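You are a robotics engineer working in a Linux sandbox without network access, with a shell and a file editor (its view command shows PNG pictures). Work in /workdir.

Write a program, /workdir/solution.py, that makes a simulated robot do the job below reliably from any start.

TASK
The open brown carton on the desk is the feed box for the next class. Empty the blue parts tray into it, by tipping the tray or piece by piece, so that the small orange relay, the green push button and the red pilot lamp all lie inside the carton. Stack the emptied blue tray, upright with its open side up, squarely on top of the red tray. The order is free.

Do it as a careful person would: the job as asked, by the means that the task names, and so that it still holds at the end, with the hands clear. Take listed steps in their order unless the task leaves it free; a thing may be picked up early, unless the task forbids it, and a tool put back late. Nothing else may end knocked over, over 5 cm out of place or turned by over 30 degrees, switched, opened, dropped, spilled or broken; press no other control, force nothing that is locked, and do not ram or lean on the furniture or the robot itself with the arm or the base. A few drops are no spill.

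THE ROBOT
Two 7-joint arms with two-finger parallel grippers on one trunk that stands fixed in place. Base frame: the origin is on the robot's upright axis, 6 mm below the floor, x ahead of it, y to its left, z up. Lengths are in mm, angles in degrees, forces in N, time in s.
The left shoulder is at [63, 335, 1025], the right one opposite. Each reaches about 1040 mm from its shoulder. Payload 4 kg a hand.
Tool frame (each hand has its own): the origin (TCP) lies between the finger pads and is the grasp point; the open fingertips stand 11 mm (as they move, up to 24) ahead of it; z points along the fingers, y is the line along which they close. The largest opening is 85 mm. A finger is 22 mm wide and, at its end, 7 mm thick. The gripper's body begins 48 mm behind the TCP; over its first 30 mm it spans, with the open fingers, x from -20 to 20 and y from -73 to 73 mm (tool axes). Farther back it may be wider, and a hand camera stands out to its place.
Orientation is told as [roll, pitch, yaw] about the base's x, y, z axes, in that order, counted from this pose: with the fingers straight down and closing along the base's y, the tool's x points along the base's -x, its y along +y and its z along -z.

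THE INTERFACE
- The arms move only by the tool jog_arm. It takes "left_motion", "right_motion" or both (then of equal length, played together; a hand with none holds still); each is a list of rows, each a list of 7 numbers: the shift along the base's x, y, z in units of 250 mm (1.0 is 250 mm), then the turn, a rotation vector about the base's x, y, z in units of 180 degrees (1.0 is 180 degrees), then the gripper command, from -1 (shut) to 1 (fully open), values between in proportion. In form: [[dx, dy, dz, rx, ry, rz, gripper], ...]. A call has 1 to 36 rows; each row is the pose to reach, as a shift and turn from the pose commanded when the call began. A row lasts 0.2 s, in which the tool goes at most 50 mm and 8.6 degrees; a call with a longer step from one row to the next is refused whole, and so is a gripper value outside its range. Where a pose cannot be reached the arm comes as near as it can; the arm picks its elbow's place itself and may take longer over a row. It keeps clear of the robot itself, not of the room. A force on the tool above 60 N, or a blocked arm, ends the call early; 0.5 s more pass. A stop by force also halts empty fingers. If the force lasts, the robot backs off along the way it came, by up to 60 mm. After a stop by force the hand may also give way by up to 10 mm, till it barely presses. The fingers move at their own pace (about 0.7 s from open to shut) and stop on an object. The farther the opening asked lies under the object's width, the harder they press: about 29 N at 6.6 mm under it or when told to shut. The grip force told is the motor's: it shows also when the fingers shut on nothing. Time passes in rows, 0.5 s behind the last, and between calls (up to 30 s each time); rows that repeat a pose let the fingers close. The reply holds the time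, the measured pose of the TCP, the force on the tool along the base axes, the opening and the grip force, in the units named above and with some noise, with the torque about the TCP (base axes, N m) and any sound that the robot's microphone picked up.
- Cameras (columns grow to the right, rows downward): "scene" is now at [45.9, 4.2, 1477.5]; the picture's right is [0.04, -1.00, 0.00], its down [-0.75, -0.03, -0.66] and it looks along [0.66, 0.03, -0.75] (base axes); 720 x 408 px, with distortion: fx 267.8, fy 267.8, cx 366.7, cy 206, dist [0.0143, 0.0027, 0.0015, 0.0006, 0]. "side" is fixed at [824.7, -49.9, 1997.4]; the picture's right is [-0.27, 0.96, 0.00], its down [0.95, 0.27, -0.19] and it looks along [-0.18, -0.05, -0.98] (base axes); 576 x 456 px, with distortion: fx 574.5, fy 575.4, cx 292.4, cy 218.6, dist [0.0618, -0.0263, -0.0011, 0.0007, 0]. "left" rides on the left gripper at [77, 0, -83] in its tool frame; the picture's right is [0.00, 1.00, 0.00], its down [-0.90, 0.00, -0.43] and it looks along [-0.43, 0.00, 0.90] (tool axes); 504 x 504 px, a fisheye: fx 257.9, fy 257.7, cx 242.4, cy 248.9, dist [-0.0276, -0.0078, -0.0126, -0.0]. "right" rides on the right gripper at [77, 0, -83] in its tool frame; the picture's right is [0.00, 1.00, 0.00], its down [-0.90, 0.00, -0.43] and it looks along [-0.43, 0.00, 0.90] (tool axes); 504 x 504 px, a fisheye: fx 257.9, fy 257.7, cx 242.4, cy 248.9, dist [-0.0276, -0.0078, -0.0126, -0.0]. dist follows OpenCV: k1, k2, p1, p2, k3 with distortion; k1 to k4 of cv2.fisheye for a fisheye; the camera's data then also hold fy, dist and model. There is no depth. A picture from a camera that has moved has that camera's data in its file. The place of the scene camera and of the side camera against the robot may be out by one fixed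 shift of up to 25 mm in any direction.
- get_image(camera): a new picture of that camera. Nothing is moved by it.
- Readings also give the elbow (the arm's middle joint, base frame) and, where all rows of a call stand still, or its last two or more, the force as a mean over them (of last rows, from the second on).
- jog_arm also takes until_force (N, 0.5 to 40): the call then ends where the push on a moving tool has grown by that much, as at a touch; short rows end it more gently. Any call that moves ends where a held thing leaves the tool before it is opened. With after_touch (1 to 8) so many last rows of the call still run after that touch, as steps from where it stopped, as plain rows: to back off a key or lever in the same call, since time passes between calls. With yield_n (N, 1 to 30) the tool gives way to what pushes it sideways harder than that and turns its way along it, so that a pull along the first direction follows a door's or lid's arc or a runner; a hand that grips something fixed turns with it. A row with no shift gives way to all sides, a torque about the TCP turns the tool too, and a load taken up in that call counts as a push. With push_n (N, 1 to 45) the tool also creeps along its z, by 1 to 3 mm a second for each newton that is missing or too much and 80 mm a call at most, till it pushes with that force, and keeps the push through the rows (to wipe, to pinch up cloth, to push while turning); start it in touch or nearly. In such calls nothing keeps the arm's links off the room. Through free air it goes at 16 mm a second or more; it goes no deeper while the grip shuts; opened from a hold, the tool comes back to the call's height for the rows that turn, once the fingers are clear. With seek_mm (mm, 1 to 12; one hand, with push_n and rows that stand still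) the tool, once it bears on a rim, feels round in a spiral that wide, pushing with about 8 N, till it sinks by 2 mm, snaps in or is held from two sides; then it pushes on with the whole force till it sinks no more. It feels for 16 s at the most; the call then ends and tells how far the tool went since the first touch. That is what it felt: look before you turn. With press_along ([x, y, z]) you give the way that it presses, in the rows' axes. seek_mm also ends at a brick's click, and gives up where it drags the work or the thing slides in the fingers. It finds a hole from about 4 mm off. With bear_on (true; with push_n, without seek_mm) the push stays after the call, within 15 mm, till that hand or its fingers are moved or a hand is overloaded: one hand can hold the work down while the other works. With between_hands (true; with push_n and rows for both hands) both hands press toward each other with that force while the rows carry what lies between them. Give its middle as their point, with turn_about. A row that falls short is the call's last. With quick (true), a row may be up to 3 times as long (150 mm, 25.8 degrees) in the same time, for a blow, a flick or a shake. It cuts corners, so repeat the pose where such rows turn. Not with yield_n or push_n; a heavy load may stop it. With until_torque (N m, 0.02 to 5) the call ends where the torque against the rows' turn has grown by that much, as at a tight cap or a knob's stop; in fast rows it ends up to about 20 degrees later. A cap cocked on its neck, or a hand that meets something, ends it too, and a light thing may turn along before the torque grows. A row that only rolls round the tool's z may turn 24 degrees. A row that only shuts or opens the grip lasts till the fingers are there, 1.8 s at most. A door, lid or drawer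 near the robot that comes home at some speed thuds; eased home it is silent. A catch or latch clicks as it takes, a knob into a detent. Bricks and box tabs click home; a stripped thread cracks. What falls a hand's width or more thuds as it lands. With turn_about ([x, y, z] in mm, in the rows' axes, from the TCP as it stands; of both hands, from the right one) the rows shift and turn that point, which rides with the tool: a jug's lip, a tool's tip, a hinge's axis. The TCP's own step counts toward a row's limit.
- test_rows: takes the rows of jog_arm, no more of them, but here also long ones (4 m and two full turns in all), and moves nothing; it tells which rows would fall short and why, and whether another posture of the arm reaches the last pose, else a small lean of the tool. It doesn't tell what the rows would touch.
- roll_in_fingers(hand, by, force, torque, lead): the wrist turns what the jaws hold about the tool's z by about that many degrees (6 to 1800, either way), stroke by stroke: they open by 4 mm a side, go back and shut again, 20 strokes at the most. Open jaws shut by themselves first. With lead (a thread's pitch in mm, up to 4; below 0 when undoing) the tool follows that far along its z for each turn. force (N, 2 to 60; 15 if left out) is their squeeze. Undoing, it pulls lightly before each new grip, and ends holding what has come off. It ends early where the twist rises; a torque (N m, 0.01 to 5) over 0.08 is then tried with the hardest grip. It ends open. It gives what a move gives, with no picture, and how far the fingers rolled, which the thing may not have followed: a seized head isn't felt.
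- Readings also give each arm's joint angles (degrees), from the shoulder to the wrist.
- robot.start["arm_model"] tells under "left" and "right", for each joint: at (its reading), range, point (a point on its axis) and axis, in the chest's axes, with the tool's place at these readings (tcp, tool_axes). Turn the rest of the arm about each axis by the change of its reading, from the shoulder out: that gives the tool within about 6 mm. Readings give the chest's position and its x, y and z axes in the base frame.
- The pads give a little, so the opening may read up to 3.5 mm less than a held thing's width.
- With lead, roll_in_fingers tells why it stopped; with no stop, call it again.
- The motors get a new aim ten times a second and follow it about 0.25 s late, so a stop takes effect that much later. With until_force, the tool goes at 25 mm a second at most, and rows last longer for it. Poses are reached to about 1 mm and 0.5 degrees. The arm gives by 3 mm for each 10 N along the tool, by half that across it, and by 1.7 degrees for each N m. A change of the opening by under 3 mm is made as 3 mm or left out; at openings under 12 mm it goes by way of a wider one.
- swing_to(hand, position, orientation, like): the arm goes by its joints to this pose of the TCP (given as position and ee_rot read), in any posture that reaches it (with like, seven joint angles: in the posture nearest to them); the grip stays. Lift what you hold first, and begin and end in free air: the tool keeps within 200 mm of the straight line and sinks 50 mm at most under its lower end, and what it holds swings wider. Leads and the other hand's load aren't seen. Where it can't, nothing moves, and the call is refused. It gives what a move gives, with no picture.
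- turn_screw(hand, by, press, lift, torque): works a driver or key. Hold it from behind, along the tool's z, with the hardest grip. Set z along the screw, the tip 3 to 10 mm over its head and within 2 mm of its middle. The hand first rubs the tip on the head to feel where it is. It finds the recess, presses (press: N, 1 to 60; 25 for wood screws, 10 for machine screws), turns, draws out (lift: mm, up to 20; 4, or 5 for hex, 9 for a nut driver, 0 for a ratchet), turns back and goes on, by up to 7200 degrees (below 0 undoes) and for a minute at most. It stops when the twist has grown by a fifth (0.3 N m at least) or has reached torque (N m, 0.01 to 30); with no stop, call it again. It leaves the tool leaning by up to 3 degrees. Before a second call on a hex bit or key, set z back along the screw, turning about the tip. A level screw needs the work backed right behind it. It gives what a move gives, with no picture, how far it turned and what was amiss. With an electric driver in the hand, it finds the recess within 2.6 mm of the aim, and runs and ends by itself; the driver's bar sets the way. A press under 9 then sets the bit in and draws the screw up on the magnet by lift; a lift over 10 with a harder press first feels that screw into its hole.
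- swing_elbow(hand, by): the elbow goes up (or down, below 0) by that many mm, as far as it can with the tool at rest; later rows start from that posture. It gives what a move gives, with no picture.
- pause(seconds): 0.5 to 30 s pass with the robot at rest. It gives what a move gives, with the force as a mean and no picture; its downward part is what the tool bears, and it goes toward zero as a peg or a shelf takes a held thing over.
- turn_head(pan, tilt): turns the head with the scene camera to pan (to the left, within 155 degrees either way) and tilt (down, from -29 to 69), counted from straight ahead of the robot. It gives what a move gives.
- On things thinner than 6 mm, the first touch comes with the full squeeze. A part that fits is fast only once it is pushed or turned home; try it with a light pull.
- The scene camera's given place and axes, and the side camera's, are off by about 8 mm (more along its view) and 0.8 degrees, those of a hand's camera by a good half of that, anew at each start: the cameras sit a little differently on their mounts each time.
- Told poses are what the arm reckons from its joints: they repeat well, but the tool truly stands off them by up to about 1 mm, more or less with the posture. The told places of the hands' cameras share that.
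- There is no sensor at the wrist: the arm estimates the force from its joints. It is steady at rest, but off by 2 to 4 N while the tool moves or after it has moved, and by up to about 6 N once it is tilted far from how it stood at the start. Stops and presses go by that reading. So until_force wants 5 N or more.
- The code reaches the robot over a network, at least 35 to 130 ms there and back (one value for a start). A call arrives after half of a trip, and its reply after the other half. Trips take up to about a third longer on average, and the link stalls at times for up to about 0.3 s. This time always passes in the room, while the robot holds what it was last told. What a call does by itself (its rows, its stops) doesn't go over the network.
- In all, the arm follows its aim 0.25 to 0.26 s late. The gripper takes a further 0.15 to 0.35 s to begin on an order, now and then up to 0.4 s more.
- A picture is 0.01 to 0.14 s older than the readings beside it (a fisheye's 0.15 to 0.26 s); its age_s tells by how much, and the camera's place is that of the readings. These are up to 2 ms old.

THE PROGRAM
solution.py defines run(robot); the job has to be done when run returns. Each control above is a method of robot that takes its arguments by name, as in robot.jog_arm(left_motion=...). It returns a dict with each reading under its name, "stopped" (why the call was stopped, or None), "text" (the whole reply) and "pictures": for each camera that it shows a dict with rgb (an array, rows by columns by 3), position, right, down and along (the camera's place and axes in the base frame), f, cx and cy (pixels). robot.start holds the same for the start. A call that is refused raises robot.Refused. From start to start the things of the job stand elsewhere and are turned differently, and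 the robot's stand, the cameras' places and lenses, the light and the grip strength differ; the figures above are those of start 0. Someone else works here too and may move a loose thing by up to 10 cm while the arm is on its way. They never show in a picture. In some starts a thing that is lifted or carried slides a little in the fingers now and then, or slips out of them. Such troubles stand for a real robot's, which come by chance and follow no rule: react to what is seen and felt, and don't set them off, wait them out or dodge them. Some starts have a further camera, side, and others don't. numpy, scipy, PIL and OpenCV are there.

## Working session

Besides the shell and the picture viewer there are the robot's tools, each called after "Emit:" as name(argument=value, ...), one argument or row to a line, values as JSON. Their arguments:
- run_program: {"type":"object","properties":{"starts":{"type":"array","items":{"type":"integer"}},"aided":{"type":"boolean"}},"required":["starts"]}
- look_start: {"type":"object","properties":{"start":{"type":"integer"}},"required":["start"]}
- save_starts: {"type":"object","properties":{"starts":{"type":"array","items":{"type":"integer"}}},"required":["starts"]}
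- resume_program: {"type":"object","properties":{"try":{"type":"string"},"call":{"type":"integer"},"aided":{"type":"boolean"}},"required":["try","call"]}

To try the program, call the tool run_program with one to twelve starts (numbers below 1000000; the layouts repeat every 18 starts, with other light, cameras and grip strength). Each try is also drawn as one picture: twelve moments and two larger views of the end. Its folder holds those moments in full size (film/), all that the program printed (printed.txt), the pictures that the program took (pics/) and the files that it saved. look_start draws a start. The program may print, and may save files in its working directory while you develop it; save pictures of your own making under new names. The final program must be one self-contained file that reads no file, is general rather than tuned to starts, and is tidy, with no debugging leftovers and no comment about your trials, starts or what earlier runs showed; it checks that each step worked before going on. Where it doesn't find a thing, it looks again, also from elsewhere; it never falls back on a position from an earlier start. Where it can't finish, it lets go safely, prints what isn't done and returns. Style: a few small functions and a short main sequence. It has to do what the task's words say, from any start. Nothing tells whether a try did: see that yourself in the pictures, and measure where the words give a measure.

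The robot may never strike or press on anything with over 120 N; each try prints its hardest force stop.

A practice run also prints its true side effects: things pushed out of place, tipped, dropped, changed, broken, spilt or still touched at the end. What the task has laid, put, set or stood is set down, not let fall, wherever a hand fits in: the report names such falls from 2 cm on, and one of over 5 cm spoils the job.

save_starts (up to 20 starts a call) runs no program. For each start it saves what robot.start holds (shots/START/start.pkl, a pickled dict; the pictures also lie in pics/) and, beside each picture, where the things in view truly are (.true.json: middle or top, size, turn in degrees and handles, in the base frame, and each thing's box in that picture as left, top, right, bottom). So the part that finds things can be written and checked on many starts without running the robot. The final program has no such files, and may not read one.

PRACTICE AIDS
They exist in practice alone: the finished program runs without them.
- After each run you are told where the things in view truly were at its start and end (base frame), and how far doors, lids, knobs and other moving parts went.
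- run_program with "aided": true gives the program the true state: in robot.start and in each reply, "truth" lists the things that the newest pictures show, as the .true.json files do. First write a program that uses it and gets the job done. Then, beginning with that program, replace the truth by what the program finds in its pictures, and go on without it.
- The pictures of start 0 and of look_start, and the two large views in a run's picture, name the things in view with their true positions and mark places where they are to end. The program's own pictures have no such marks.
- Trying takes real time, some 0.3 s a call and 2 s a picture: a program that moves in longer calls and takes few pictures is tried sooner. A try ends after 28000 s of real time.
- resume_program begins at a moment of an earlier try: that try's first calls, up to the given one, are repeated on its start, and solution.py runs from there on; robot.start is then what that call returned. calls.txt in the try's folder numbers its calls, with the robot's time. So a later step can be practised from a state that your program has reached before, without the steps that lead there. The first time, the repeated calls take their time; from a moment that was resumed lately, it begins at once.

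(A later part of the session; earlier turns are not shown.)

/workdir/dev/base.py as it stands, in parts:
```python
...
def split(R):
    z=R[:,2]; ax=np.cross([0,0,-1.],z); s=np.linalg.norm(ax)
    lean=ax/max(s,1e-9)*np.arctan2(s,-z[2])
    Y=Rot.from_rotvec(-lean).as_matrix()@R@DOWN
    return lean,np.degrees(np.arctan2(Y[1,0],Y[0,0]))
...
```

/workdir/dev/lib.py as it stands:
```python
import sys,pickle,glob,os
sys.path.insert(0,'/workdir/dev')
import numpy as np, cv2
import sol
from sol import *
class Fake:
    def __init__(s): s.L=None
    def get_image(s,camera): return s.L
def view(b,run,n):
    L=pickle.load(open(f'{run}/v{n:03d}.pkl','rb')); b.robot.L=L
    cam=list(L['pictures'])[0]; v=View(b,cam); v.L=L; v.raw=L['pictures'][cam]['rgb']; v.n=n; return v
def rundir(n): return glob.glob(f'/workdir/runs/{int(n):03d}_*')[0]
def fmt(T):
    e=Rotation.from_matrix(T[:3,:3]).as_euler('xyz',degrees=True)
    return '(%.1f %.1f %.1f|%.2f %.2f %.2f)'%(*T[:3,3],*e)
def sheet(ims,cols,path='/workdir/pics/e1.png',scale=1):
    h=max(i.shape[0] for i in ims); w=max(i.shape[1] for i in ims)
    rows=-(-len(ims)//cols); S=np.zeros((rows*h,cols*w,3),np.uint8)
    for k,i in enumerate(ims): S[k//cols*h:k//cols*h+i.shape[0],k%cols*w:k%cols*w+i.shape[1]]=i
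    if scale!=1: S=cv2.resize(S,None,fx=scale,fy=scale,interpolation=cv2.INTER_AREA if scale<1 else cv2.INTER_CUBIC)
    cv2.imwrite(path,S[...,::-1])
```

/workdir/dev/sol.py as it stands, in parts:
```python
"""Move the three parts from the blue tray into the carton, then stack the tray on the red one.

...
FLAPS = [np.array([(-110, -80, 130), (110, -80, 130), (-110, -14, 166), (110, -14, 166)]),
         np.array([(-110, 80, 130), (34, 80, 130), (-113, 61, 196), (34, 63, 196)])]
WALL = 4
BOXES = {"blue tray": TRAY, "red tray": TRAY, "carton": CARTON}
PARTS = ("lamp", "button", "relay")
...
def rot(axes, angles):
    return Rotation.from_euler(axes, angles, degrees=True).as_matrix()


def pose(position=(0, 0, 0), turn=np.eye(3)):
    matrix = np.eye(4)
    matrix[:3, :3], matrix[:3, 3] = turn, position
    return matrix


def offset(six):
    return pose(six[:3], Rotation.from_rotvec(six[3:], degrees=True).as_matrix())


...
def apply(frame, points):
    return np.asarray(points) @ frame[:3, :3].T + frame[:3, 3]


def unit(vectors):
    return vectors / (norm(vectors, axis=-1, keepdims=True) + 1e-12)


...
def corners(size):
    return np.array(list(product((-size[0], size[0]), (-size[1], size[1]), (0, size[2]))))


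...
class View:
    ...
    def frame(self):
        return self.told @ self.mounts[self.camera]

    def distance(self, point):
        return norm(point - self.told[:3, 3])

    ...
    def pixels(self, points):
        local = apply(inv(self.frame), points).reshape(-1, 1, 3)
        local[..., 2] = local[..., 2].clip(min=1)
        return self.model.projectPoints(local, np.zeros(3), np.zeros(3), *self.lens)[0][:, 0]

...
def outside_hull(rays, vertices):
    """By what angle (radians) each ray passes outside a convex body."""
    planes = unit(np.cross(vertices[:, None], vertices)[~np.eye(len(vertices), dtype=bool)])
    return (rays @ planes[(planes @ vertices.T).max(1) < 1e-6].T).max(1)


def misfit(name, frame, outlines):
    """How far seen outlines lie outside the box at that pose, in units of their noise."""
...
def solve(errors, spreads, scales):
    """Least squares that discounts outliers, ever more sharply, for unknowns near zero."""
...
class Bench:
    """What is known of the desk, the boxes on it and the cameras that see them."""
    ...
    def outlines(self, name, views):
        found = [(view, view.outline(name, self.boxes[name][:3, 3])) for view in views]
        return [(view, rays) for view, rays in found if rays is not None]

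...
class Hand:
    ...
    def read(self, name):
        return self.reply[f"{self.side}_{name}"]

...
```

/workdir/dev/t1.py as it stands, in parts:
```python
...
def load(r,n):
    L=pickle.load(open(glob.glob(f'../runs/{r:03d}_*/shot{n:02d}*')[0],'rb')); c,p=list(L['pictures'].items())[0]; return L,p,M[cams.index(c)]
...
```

View /workdir/pics/e1.png

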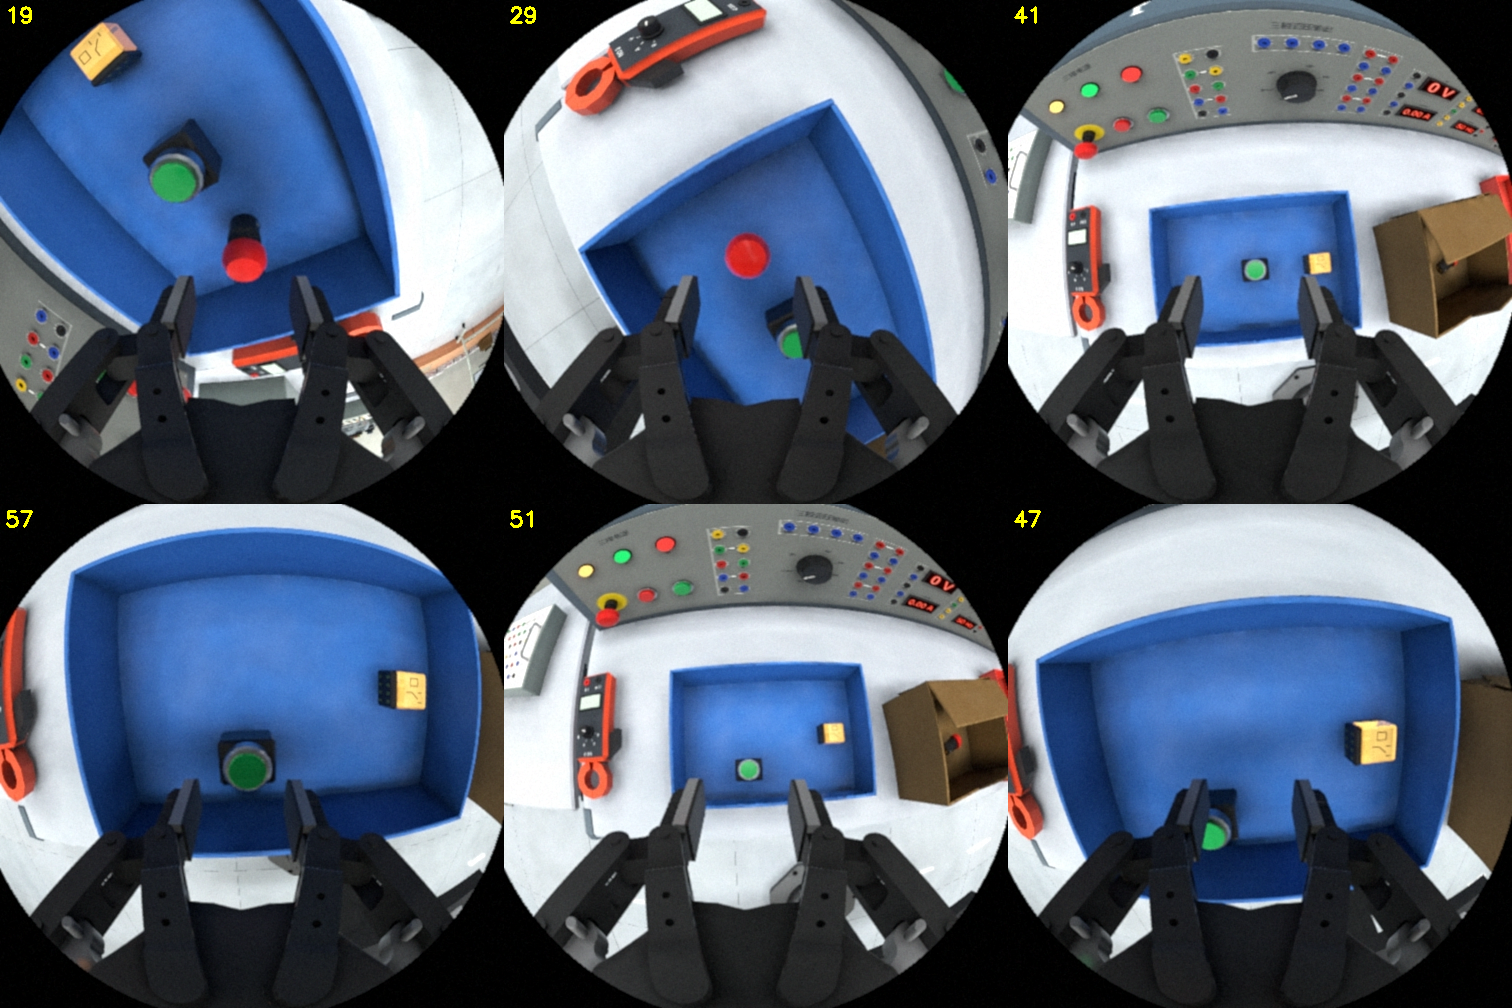

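```bash
cd /workdir/dev; cat > cal1.py <<'E'
from lib import *
run=rundir(9); b=Bench(Fake())
b.desk=816.
b.boxes={'blue tray':pose((752,189,816),rot('z',84)),'carton':pose((704,-119,816),rot('z',92)),'red tray':pose((708,-448,816),rot('z',2))}
def bundle(ids,bias=True,prior=(20,0.8,4,0.4,4,0.4),names=BOXES,pw=3):
    views=[view(b,run,n) for n in ids]
    g={'blue tray':pose((752,189,816),rot('z',84)),'carton':pose((704,-119,816),rot('z',92)),'red tray':pose((708,-448,816),rot('z',2))}
    b.boxes=dict(g)
    O={n:b.outlines(n,views) for n in names}
    def per(x):
        b.mounts.update(zip(b.mounts,map(offset,x[:18].reshape(3,6))))
        out=[]
        for k,(name,(dx,dy,t)) in enumerate(zip(BOXES,x[19:28].reshape(3,3))):
            b.boxes[name]=g[name]@offset((dx,dy,x[18],0,0,t))
            for v,r in O.get(name,[]):
                d=v.distance(b.boxes[name][:3,3])
                e=misfit(name,b.boxes[name],[(v,r)])
                c=['scene','left','right'].index(v.camera)
                out.append((name,v.n,e-x[28+k]/v.focal*d/(0.5+d/700),(0.5+d/700)/d*v.focal))
        return out
    sp=np.r_[np.repeat(prior,3),30,(50,50,20)*3,[1 if bias else 1e-4]*3]
    x=solve(lambda x:np.concatenate([o[2] for o in per(x)]),sp,(2,0.7))
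    P=per(x)
    print(ids,'bias',x[28:].round(2)); print('  ',*[fmt(m) for m in b.mounts.values()]); print('  ',*[fmt(m) for m in b.boxes.values()])
    return P
bundle(range(2,10),False)
P=bundle(range(2,10))
for n,i,e,s in P: print(n,i,len(e),'med %.2f mad %.2f px'%(np.median(e*s),1.48*np.median(abs(e*s))))
bundle(range(2,10),True,names=['blue tray','red tray'])
ids=list(range(2,10))+[11,13,15,17,19,25,27,29,31,37,39,43,45,47,57]
bundle(ids,False)
P=bundle(ids)
for n,i,e,s in P: print(n,i,len(e),'med %.2f mad %.2f px'%(np.median(e*s),1.48*np.median(abs(e*s))))
bundle(ids,True,names=['blue tray','red tray'])
E
time python cal1.py
```

```text
range(2, 10) bias [-0. -0. -0.]
   (-12.1 0.6 -6.4|0.35 0.16 0.12) (-1.1 3.7 -1.8|-0.05 -0.35 -0.04) (-2.7 -1.4 3.4|-0.25 0.49 0.28)
   (754.9 189.4 810.8|0.00 0.00 84.24) (705.6 -119.3 810.8|0.00 0.00 91.26) (707.7 -449.2 810.8|0.00 0.00 1.70)
range(2, 10) bias [-0.51 -0.45 -0.26]
   (-12.1 -12.0 -2.7|-0.36 0.19 0.10) (-0.2 2.7 -3.5|-0.36 -0.32 -0.05) (-2.9 -1.1 2.6|-0.29 0.44 0.25)
   (754.1 189.0 813.0|0.00 0.00 84.13) (704.8 -119.7 813.0|0.00 0.00 91.33) (706.7 -448.4 813.0|0.00 0.00 1.78)
blue tray 2 249 med 0.02 mad 0.23 px
blue tray 3 218 med -0.23 mad 0.39 px
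blue tray 4 244 med -0.04 mad 0.26 px
blue tray 5 140 med -0.18 mad 0.41 px
blue tray 9 249 med 0.02 mad 0.24 px
red tray 2 212 med 0.08 mad 0.32 px
red tray 5 49 med -0.13 mad 0.39 px
red tray 6 172 med -0.19 mad 0.40 px
red tray 7 246 med -0.45 mad 0.67 px
red tray 8 153 med -0.20 mad 0.41 px
red tray 9 212 med 0.10 mad 0.32 px
carton 2 226 med 0.03 mad 0.31 px
carton 3 104 med -0.19 mad 0.35 px
carton 4 91 med -0.15 mad 0.28 px
carton 5 201 med 0.16 mad 0.32 px
carton 6 95 med -0.15 mad 0.37 px
carton 7 100 med 0.07 mad 0.17 px
carton 8 191 med -0.11 mad 0.39 px
carton 9 224 med 0.05 mad 0.31 px
range(2, 10) bias [-0.33 -0.29  0.  ]
   (-9.5 -9.5 -3.7|-0.23 0.06 0.09) (-1.0 3.2 -2.9|-0.21 -0.22 -0.07) (-0.8 0.0 1.6|-0.25 0.13 -0.08)
   (754.7 189.0 811.5|0.00 0.00 84.26) (704.0 -119.0 811.5|0.00 0.00 92.00) (707.5 -449.1 811.5|0.00 0.00 2.01)
[2, 3, 4, 5, 6, 7, 8, 9, 11, 13, 15, 17, 19, 25, 27, 29, 31, 37, 39, 43, 45, 47, 57] bias [-0. -0.  0.]
   (-7.5 -1.0 -8.5|0.32 -0.08 0.05) (-0.2 3.1 -3.6|-0.26 -0.26 -0.17) (-2.6 -0.8 1.7|-0.18 0.41 0.19)
   (753.0 189.5 813.0|0.00 0.00 84.34) (705.0 -120.3 813.0|0.00 0.00 91.39) (707.2 -449.0 813.0|0.00 0.00 1.59)
[2, 3, 4, 5, 6, 7, 8, 9, 11, 13, 15, 17, 19, 25, 27, 29, 31, 37, 39, 43, 45, 47, 57] bias [-0.78 -0.72 -0.24]
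   (-10.1 -19.4 -1.4|-0.76 0.07 0.00) (-0.2 3.6 -4.4|-0.27 -0.20 -0.13) (-2.5 -0.9 1.2|-0.32 0.34 0.28)
   (752.8 189.1 815.0|0.00 0.00 84.35) (704.6 -119.7 815.0|0.00 0.00 91.43) (706.6 -448.3 815.0|0.00 0.00 1.75)
blue tray 2 249 med 0.13 mad 0.35 px
blue tray 3 218 med -0.21 mad 0.45 px
blue tray 4 244 med 0.03 mad 0.27 px
blue tray 5 140 med -0.28 mad 0.69 px
blue tray 9 249 med 0.13 mad 0.37 px
blue tray 11 129 med -0.20 mad 0.62 px
blue tray 13 131 med -0.08 mad 0.78 px
blue tray 15 258 med -0.40 mad 0.63 px
blue tray 17 186 med 0.11 mad 0.82 px
blue tray 19 101 med 0.95 mad 1.62 px
blue tray 25 129 med -0.34 mad 0.52 px
blue tray 27 118 med -0.26 mad 0.54 px
blue tray 29 124 med -0.03 mad 0.17 px
blue tray 31 109 med -0.17 mad 2.72 px
blue tray 37 80 med -0.10 mad 0.58 px
blue tray 43 178 med -0.28 mad 0.62 px
blue tray 45 179 med 0.14 mad 0.69 px
blue tray 47 123 med -0.03 mad 0.22 px
blue tray 57 150 med 0.15 mad 0.39 px
red tray 2 212 med 0.17 mad 0.47 px
red tray 5 49 med 0.05 mad 0.86 px
red tray 6 171 med -0.13 mad 0.34 px
red tray 7 246 med -0.54 mad 1.40 px
red tray 8 153 med -0.20 mad 0.43 px
red tray 9 212 med 0.17 mad 0.49 px
red tray 11 35 med 0.35 mad 0.52 px
red tray 31 201 med -0.11 mad 0.35 px
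red tray 37 215 med -0.11 mad 0.36 px
red tray 39 117 med -0.28 mad 0.72 px
carton 2 226 med -0.04 mad 0.32 px
carton 3 104 med -0.03 mad 0.17 px
carton 4 90 med 0.02 mad 0.23 px
carton 5 201 med -0.05 mad 0.33 px
carton 6 95 med -0.00 mad 0.27 px
carton 7 98 med 0.29 mad 0.49 px
carton 8 191 med -0.12 mad 0.45 px
carton 9 224 med -0.03 mad 0.32 px
carton 11 159 med 0.25 mad 0.46 px
carton 13 131 med 0.11 mad 0.48 px
carton 15 120 med 0.14 mad 0.70 px
carton 31 141 med 0.03 mad 0.30 px
carton 37 133 med 0.05 mad 0.25 px
carton 39 86 med -0.27 mad 0.45 px
carton 43 158 med 0.11 mad 0.40 px
carton 45 132 med -0.14 mad 0.69 px
carton 47 37 med 0.36 mad 0.57 px
[2, 3, 4, 5, 6, 7, 8, 9, 11, 13, 15, 17, 19, 25, 27, 29, 31, 37, 39, 43, 45, 47, 57] bias [-0.75 -0.65  0.  ]
   (-11.0 -23.0 -2.1|-0.95 0.13 -0.03) (-0.3 3.9 -4.6|-0.23 -0.17 -0.09) (-1.8 0.2 0.2|-0.36 0.30 -0.25)
   (752.8 189.1 815.0|0.00 0.00 84.33) (704.0 -119.0 815.0|0.00 0.00 92.00) (706.8 -448.4 815.0|0.00 0.00 2.08)
real	0m23.131s
user	0m30.097s
sys	0m0.638s
```

```bash
cd /workdir/dev; cat > cal2.py <<'E'
exec(open('cal1.py').read().split('bundle(range(2,10),False)')[0])
ids=list(range(2,10))+[11,13,15,17,19,25,27,29,31,37,39,43,45,47,57]
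P=bundle(ids,False)
ims=[]
for n in (7,19,31,17,5,4):
    v=view(b,run,n); im=v.raw.copy()
    for name in BOXES:
        for _,r in b.outlines(name,[v]):
            d=v.distance(b.boxes[name][:3,3]); e=misfit(name,b.boxes[name],[(v,r)])*(0.5+d/700)/d*v.focal
            px=v.pixels(apply(v.frame,r*100))
            for p,x in list(zip(px,e))[::9]:
                cv2.putText(im,'%.1f'%x,tuple((p+(-8,3)).astype(int)),0,0.33,(255,0,255) if x>0 else (0,150,0),1,cv2.LINE_AA)
    ims.append(im)
sheet(ims,3,scale=1.25)
E
python cal2.py
```

```text
[2, 3, 4, 5, 6, 7, 8, 9, 11, 13, 15, 17, 19, 25, 27, 29, 31, 37, 39, 43, 45, 47, 57] bias [-0. -0.  0.]
   (-7.5 -1.0 -8.5|0.32 -0.08 0.05) (-0.2 3.1 -3.6|-0.26 -0.26 -0.17) (-2.6 -0.8 1.7|-0.18 0.41 0.19)
   (753.0 189.5 813.0|0.00 0.00 84.34) (705.0 -120.3 813.0|0.00 0.00 91.40) (707.2 -449.0 813.0|0.00 0.00 1.59)
```

View /workdir/pics/e1.png

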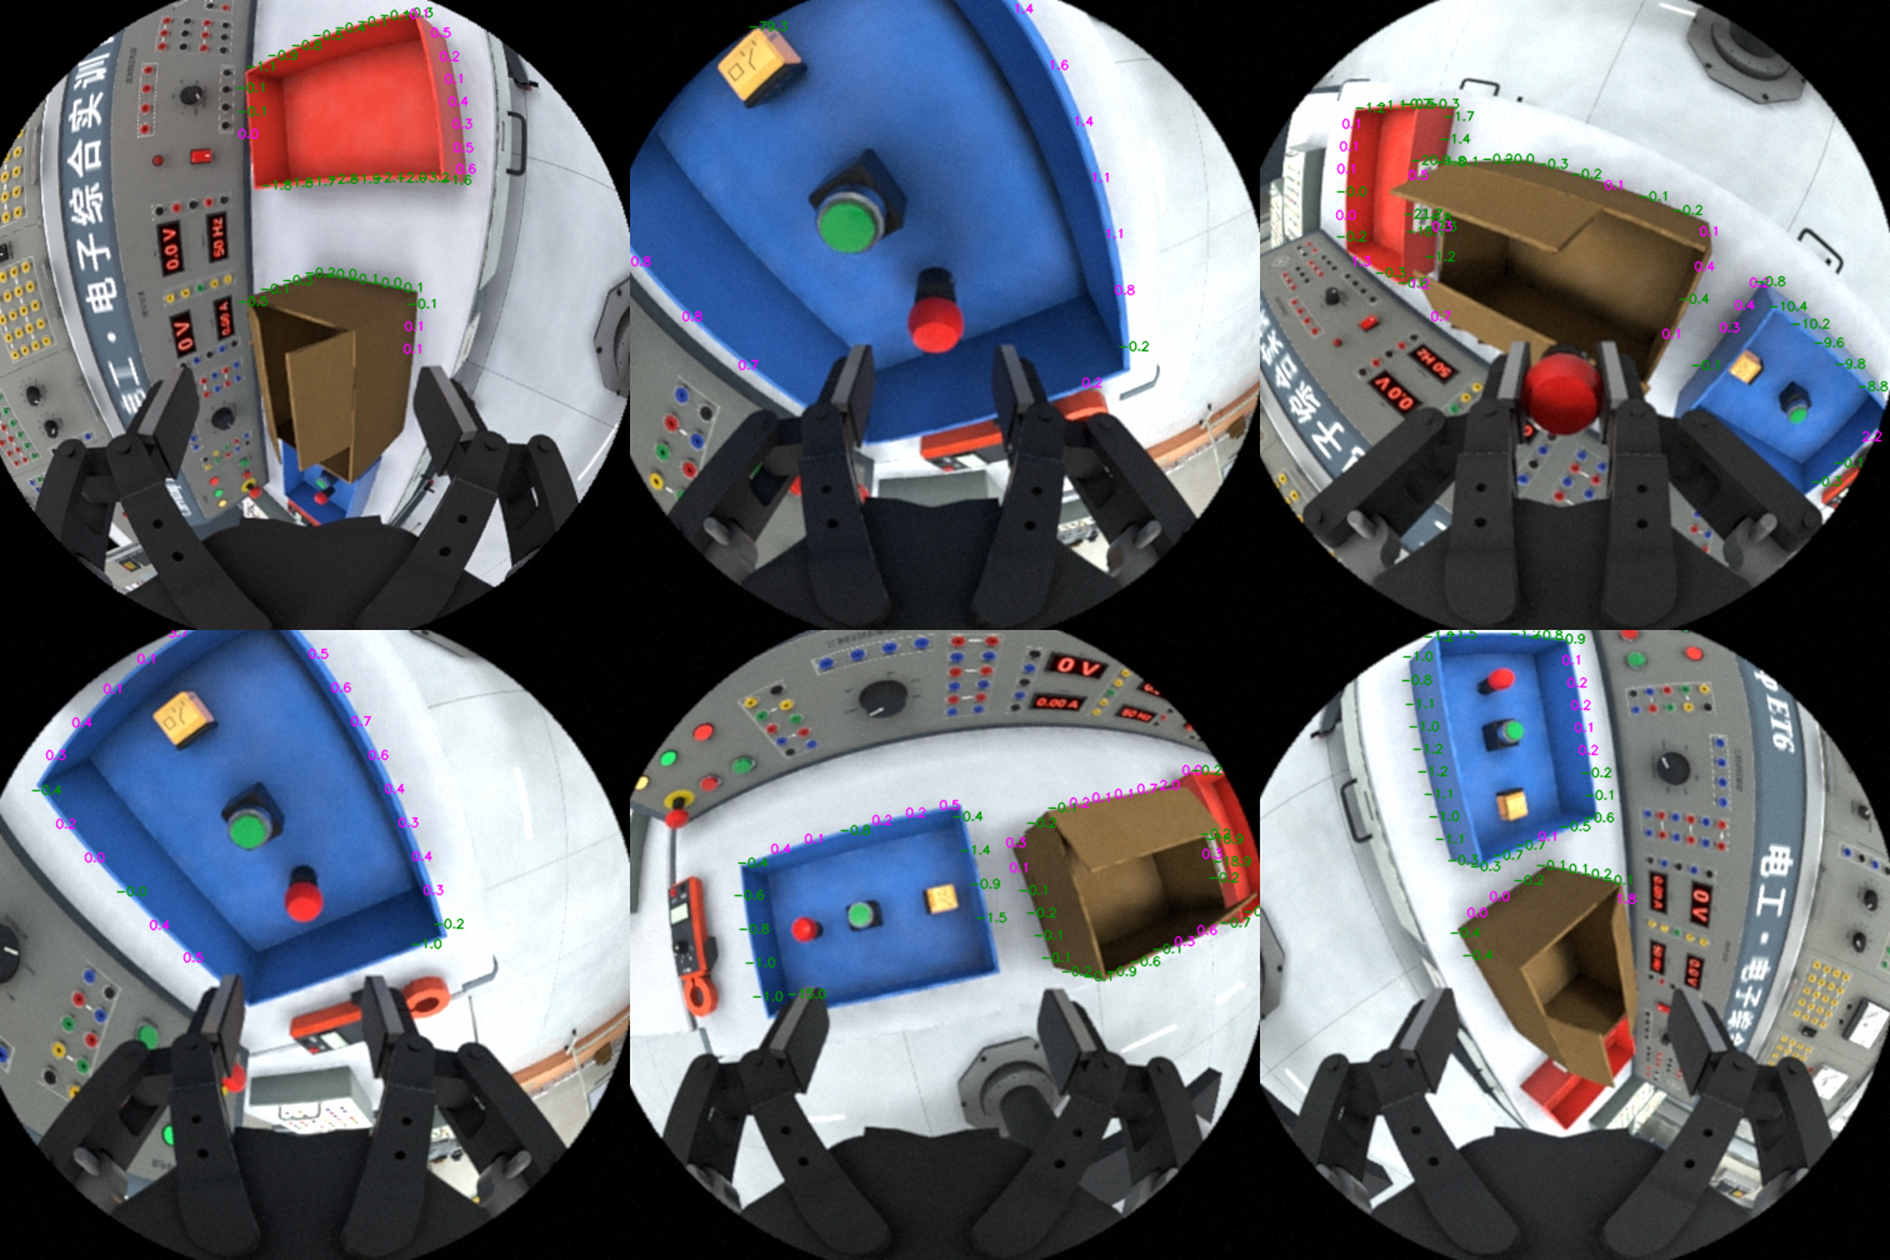

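```bash
cd /workdir/dev; cat > cal3.py <<'E'
from lib import *
run=rundir(9); b=Bench(Fake())
def crop(n,x,y,w=120,h=100):
    im=view(b,run,n).raw[y:y+h,x:x+w]; return cv2.resize(im,None,fx=5,fy=5,interpolation=cv2.INTER_CUBIC)
sheet([crop(7,270,80),crop(7,185,80),crop(4,105,220),crop(31,360,220),crop(5,220,130),crop(37,60,80)],3)
E
python cal3.py; cat /workdir/shots/0/pics/*scene.true.json | python -c "
import json,sys
for t in json.load(sys.stdin):
    print(t) if isinstance(t,dict) and ('tray' in t['name'] or 'carton' in t['name']) else None"
```

```text
(no output)
```

View /workdir/pics/e1.png

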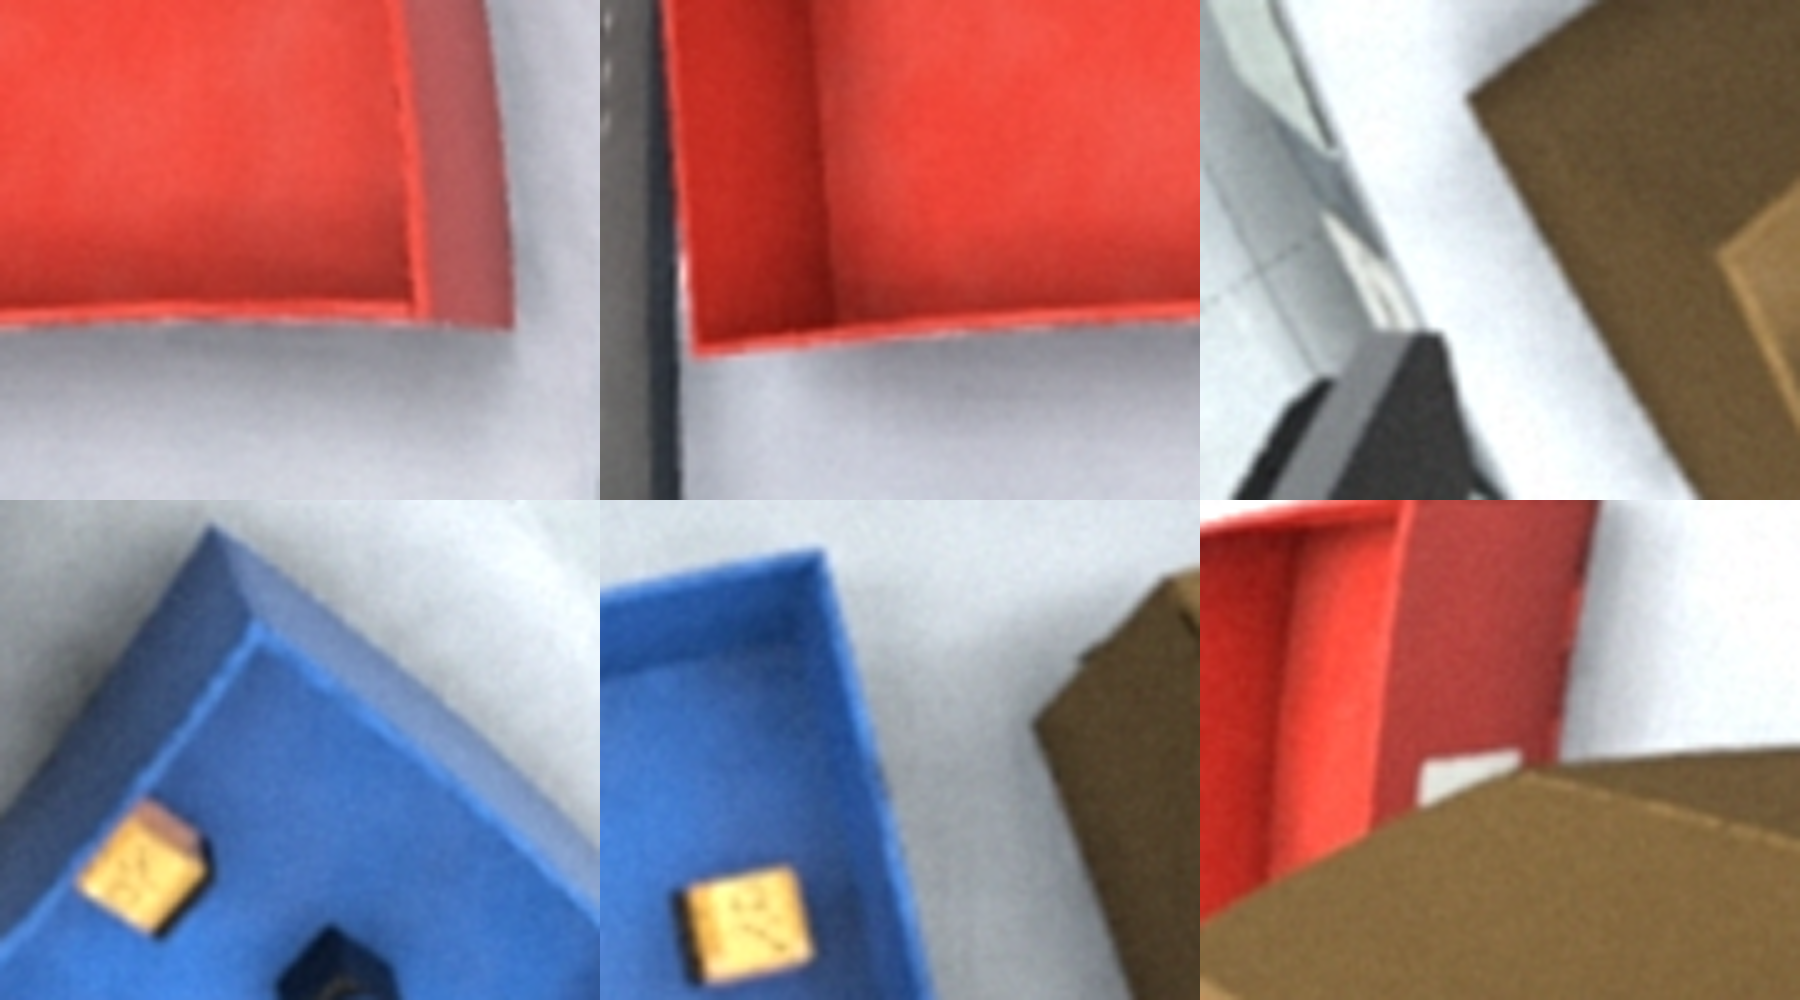

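```bash
cd /workdir/dev; cat > cal4.py <<'E'
from lib import *
run=rundir(9); b=Bench(Fake())
b.desk=816.
def mis(name,frame,v,rays,size,either=True):
    local,d=inv(v.frame)@frame,v.distance(frame[:3,3])
    c=corners(size)
    if name=='carton':
        a=np.min([outside_hull(rays,apply(local,body)) for body in [c]+FLAPS],axis=0)
    else:
        a=outside_hull(rays,apply(local,c)); r=outside_hull(rays,apply(local,c[1::2]))
        if either: a=np.where(abs(r)<abs(a),r,a)
    return a*d/(0.5+d/700)
def bundle(ids,bias=True,dims=True,prior=(20,0.8,4,0.4,4,0.4),names=BOXES,pw=3,foc=False):
    views=[view(b,run,n) for n in ids]
    g={'blue tray':pose((752,189,816),rot('z',84)),'carton':pose((704,-119,816),rot('z',92)),'red tray':pose((708,-448,816),rot('z',2))}
    b.boxes=dict(g)
    O={n:b.outlines(n,views) for n in names}
    def per(x):
        b.mounts.update(zip(b.mounts,map(offset,x[:18].reshape(3,6))))
        out=[]
        for k,(name,(dx,dy,t)) in enumerate(zip(BOXES,x[19:28].reshape(3,3))):
            b.boxes[name]=g[name]@offset((dx,dy,x[18],0,0,t))
            for v,r in O.get(name,[]):
                d=v.distance(b.boxes[name][:3,3])
                c=['scene','left','right'].index(v.camera)
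                th=np.arccos(r[:,2]); t2=th*(1+x[37+c]/100); r2=np.c_[unit(r[:,:2])*np.sin(t2)[:,None],np.cos(t2)]
                e=mis(name,b.boxes[name],v,r2,np.array(BOXES[name])+(x[34:37] if name=='carton' else x[31:34]))
                out.append((name,v.n,e-x[28+k]/v.focal*d/(0.5+d/700),(0.5+d/700)/d*v.focal))
        return out
    sp=np.r_[np.repeat(prior,3),30,(50,50,20)*3,[1 if bias else 1e-4]*3,[3 if dims else 1e-4]*6,[1 if foc else 1e-4]*3]
    x=solve(lambda x:np.concatenate([o[2] for o in per(x)]),sp,(2,0.7,0.4))
    P=per(x)
    print(len(ids),'bias',x[28:31].round(2),'dims',x[31:37].round(1),'foc',x[37:].round(2),'mad %.3f'%np.median(abs(np.concatenate([p[2] for p in P])))); print('  ',*[fmt(m) for m in b.mounts.values()]); print('  ',*[fmt(m) for m in b.boxes.values()])
    return P
if __name__=='__main__':
  ids=list(range(2,10))+[11,13,15,17,19,25,27,29,31,37,39,43,45,47,57]
  for I in (range(2,10),ids):
    bundle(I,False,False); bundle(I,True,False); P=bundle(I,True,True); P=bundle(I,True,True,foc=True)
  for n,i,e,s in P: print(n[0],i,len(e),'%.2f/%.2f;'%(np.median(e*s),1.48*np.median(abs(e*s))),end=' ')
E
time python cal4.py
```

```text
8 bias [-0. -0. -0.] dims [ 0. -0. -0. -0. -0.  0.] foc [ 0.  0. -0.] mad 0.405
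   (-9.9 0.7 -6.7|0.37 0.05 0.13) (-0.9 3.6 -2.6|-0.10 -0.31 -0.07) (-2.4 -0.8 3.4|-0.10 0.44 0.22)
   (754.9 189.3 811.0|0.00 0.00 84.26) (705.5 -119.9 811.0|0.00 0.00 91.30) (707.6 -449.1 811.0|0.00 0.00 1.74)
8 bias [-0.41 -0.37 -0.24] dims [-0. -0. -0. -0.  0.  0.] foc [ 0.  0. -0.] mad 0.334
   (-11.8 -8.5 -3.7|-0.14 0.17 0.10) (-0.7 3.1 -3.3|-0.28 -0.26 -0.03) (-2.3 -0.9 2.8|-0.25 0.37 0.25)
   (754.2 189.0 812.8|0.00 0.00 84.15) (704.8 -119.6 812.8|0.00 0.00 91.30) (706.7 -448.4 812.8|0.00 0.00 1.84)
8 bias [ 0.1   0.06 -0.03] dims [-0.6 -0.9 -1.8 -0.3 -0.4  0.7] foc [ 0.  0. -0.] mad 0.306
   (-10.2 -5.8 -5.4|0.03 0.07 0.12) (-0.9 2.7 -3.2|-0.33 -0.20 -0.03) (-1.4 -0.8 2.6|-0.25 0.19 0.20)
   (754.3 188.9 813.5|0.00 0.00 84.17) (704.6 -119.7 813.5|0.00 0.00 91.32) (706.9 -448.6 813.5|0.00 0.00 1.80)
8 bias [ 0.11  0.06 -0.04] dims [-0.6 -0.9 -1.7 -0.2 -0.4  0.6] foc [ 0.16  0.22 -0.22] mad 0.308
   (-10.0 -5.8 -4.0|0.03 0.06 0.13) (-0.8 2.5 -2.5|-0.36 -0.22 -0.03) (-1.5 -0.6 1.7|-0.22 0.21 0.20)
   (754.3 189.0 813.6|0.00 0.00 84.16) (704.5 -119.7 813.6|0.00 0.00 91.32) (706.8 -448.6 813.6|0.00 0.00 1.80)
23 bias [-0. -0.  0.] dims [-0. -0. -0. -0.  0.  0.] foc [ 0.  0. -0.] mad 0.522
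   (-7.3 -0.7 -8.7|0.33 -0.08 0.06) (0.0 2.8 -3.5|-0.30 -0.30 -0.17) (-2.4 -0.3 2.0|-0.07 0.38 0.18)
   (753.3 189.5 812.8|0.00 0.00 84.33) (705.0 -120.4 812.8|0.00 0.00 91.40) (707.2 -449.2 812.8|0.00 0.00 1.59)
23 bias [-0.7  -0.65 -0.26] dims [-0.  0. -0. -0. -0. -0.] foc [ 0.  0. -0.] mad 0.443
   (-10.2 -15.4 -2.4|-0.51 0.07 0.01) (0.0 3.5 -4.4|-0.29 -0.24 -0.13) (-2.2 -0.4 1.2|-0.25 0.30 0.30)
   (752.9 189.1 814.8|0.00 0.00 84.31) (704.5 -119.7 814.8|0.00 0.00 91.43) (706.6 -448.5 814.8|0.00 0.00 1.76)
23 bias [-0.21 -0.21 -0.08] dims [-0.8 -0.6 -1.1 -0.3 -0.4 -0.8] foc [0. 0. 0.] mad 0.389
   (-11.0 -11.4 -4.9|-0.23 0.10 0.00) (0.4 4.0 -4.2|-0.23 -0.28 -0.15) (-1.8 0.1 0.9|-0.13 0.23 0.25)
   (752.8 189.1 815.7|0.00 0.00 84.28) (704.4 -119.3 815.7|0.00 0.00 91.42) (706.8 -448.2 815.7|0.00 0.00 1.89)
23 bias [-0.11 -0.05  0.02] dims [-0.9 -0.6 -1.7 -0.7 -0.5 -0.8] foc [0.16 0.55 0.07] mad 0.377
   (-11.4 -10.0 -4.4|-0.14 0.13 -0.01) (-0.2 3.5 -2.7|-0.32 -0.19 -0.14) (-1.8 0.3 0.6|-0.11 0.22 0.25)
   (752.6 189.2 816.3|0.00 0.00 84.35) (704.4 -119.2 816.3|0.00 0.00 91.43) (706.8 -448.3 816.3|0.00 0.00 1.87)
b 2 249 0.01/0.19; b 3 217 -0.01/0.36; b 4 244 0.05/0.21; b 5 140 -0.20/0.53; b 9 249 0.02/0.20; b 11 129 -0.22/0.58; b 13 131 0.01/0.62; b 15 256 -0.43/0.66; b 17 185 0.31/0.66; b 19 100 0.25/0.49; b 25 128 -0.39/0.58; b 27 118 -0.18/0.44; b 29 124 0.15/0.28; b 31 109 0.30/0.82; b 37 80 0.32/0.63; b 43 176 -0.19/0.54; b 45 179 0.28/0.64; b 47 123 -0.09/0.26; b 57 150 0.04/0.45; r 2 212 0.10/0.22; r 5 49 0.50/0.74; r 6 169 -0.06/0.43; r 7 246 -0.18/1.34; r 8 152 -0.15/0.45; r 9 212 0.09/0.23; r 11 35 0.01/0.16; r 31 201 0.02/0.45; r 37 215 -0.02/0.31; r 39 117 0.07/0.34; c 2 226 -0.01/0.28; c 3 104 -0.06/0.22; c 4 88 0.13/0.30; c 5 201 -0.10/0.41; c 6 95 0.06/0.14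; c 7 97 1.03/1.53; c 8 191 -0.05/0.35; c 9 224 0.01/0.29; c 11 159 0.13/0.29; c 13 131 0.11/0.58; c 15 120 0.24/0.61; c 31 140 0.02/0.26; c 37 133 0.03/0.23; c 39 86 -0.37/0.55; c 43 158 -0.05/0.41; c 45 132 -0.04/0.46; c 47 37 0.36/0.54; 
real	1m9.461s
user	1m26.587s
sys	0m0.517s
```

```bash
cd /workdir/dev; head -30 ../runs/009_start0/calls.txt | cut -c1-200; cat > cal5.py <<'E'
from lib import *
run=rundir(9); b=Bench(Fake())
C=pose((77,0,-83),np.array([[0,1,0],[-.9,0,-.43],[-.43,0,.9]]).T); C[:3,:3]=Rotation.from_matrix(C[:3,:3]).as_matrix()
for n in (3,4,5,6,7,8,11,13,15,17,19):
    v=view(b,run,n); p=v.L['pictures'][v.camera]
    print(n,(v.told@inv(C))[:3,3].round(1),{k:p[k] for k in p if k not in('rgb','dist','model','cx','cy','fy')})
E
python cal5.py
```

```text
1 5.6 s jog_arm
2 11.2 s jog_arm
3 12.3 s turn_head
4 12.3 s get_image
5 14.2 s turn_head
6 14.3 s get_image
7 18.2 s jog_arm
8 18.2 s get_image
9 24.7 s jog_arm
10 24.7 s get_image
11 28.4 s jog_arm
12 28.4 s get_image
13 31.6 s jog_arm
14 34.8 s jog_arm
15 34.9 s get_image
16 41.4 s jog_arm
17 41.4 s get_image
18 45.1 s jog_arm
19 45.2 s get_image
20 47.5 s jog_arm
21 47.5 s get_image
22 58.8 s jog_arm
23 58.8 s get_image
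24 59.0 s get_image
25 60.4 s jog_arm
26 60.5 s get_image
27 60.6 s get_image
28 65.7 s jog_arm
29 65.7 s get_image
30 65.9 s get_image
3 [ 653.4  216.8 1089.3] {'position': array([ 622.9,  145.7, 1172. ]), 'right': array([-0.9479,  0.3067, -0.0866]), 'down': array([0.2422, 0.8699, 0.4296]), 'along': array([ 0.2071,  0.3862, -0.8989]), 'f': 257.9, 'age_s': 0.181}
4 [ 560.1   86.9 1091.3] {'position': array([ 528. ,  178.1, 1150.1]), 'right': array([ 0.6717, -0.2195,  0.7076]), 'down': array([-0.5689, -0.7648,  0.3027]), 'along': array([ 0.4746, -0.6058, -0.6385]), 'f': 257.9, 'age_s': 0.183}
5 [ 676.4  130.1 1089.6] {'position': array([ 709.7,  119.6, 1197.3]), 'right': array([-0.3119, -0.9501,  0.004 ]), 'down': array([-0.9501,  0.312 ,  0.0116]), 'along': array([-1.230e-02, -1.000e-04, -9.999e-01]), 'f': 257.9, 'age_s': 0.189}
6 [ 578.8 -444.6 1091.3] {'position': array([ 577. , -367.8, 1174.5]), 'right': array([ 0.9946, -0.0647,  0.0816]), 'down': array([-0.0935, -0.9005,  0.4246]), 'along': array([ 0.046 , -0.43  , -0.9017]), 'f': 257.9, 'age_s': 0.21}
7 [ 539.  -286.9 1090.8] {'position': array([ 475.2, -359.7, 1149.5]), 'right': array([-0.7082,  0.0532, -0.704 ]), 'down': array([-0.238 ,  0.9207,  0.3091]), 'along': array([ 0.6647,  0.3865, -0.6394]), 'f': 257.9, 'age_s': 0.219}
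8 [ 631.8 -371.1 1091.7] {'position': array([ 666.1, -373.5, 1199.6]), 'right': array([-7.140e-02, -9.974e-01,  2.000e-04]), 'down': array([-0.9974,  0.0714,  0.0068]), 'along': array([-6.7e-03,  3.0e-04, -1.0e+00]), 'f': 257.9, 'age_s': 0.205}
11 [ 730.7  193.7 1075.2] {'position': array([ 755.2,  188.3, 1185.6]), 'right': array([-0.2004, -0.9797, -0.0033]), 'down': array([-0.9766,  0.2001, -0.0785]), 'along': array([ 0.0775, -0.0125, -0.9969]), 'f': 257.9, 'age_s': 0.173}
13 [ 738.2  268.9 1075.1] {'position': array([ 763.2,  266.5, 1185.5]), 'right': array([-9.250e-02, -9.957e-01, -4.000e-04]), 'down': array([-0.9926,  0.0923, -0.0782]), 'along': array([ 0.0779, -0.0068, -0.9969]), 'f': 257.9, 'age_s': 0.177}
15 [ 717.3  197.9 1075.1] {'position': array([ 660.5,  116.9, 1130.1]), 'right': array([-0.8184,  0.5746,  0.0017]), 'down': array([0.4171, 0.592 , 0.6896]), 'along': array([ 0.3953,  0.565 , -0.7242]), 'f': 257.9, 'age_s': 0.194}
17 [732.8 222.5 988.1] {'position': array([ 676.1,  141.5, 1043.2]), 'right': array([-0.8187,  0.5743,  0.0017]), 'down': array([0.417 , 0.5924, 0.6893]), 'along': array([ 0.3948,  0.5651, -0.7245]), 'f': 257.9, 'age_s': 0.165}
19 [747.7 241.1 911.5] {'position': array([690.6, 160.7, 967.1]), 'right': array([-8.154e-01,  5.790e-01,  1.000e-04]), 'down': array([0.4214, 0.5935, 0.6857]), 'along': array([ 0.3969,  0.5591, -0.7279]), 'f': 257.9, 'age_s': 0.183}
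```

```bash
cd /workdir/dev; cat > sp1.py <<'E'
from lib import *
run=rundir(9); b=Bench(Fake())
ims=[]
for n,p in ((41,(752,189,836)),(51,(711,227,836)),(51,(744,101,831)),(45,(752,189,836)),(57,(711,227,836)),(19,(759,258,840)),(51,(693,-148,834)),(11,(759,258,840))):
    v=view(b,run,n); c=v.pixels(np.array(p,float))[0]; r=int(60*v.focal/v.distance(np.array(p)))
    def cr(a): return cv2.resize(cv2.getRectSubPix(a,(2*r,2*r),tuple(c)),(230,230),interpolation=cv2.INTER_NEAREST)
    V=(v.hsv[...,2]*255).clip(0,255).astype(np.uint8)
    lev=np.digitize(v.hsv[...,2],[.1,.15,.2,.25,.3,.4,.5]); pal=np.array([(0,0,0),(128,0,128),(0,0,255),(0,255,255),(0,255,0),(255,255,0),(255,0,0),(255,255,255)],np.uint8)
    ims.append(np.vstack([cr(v.raw),cr(pal[lev]),cr(cv2.applyColorMap((v.hsv[...,1]*255).astype(np.uint8),cv2.COLORMAP_JET)[...,::-1].copy())]))
sheet(ims,8)
E
python sp1.py
```

```text
(no output)
```

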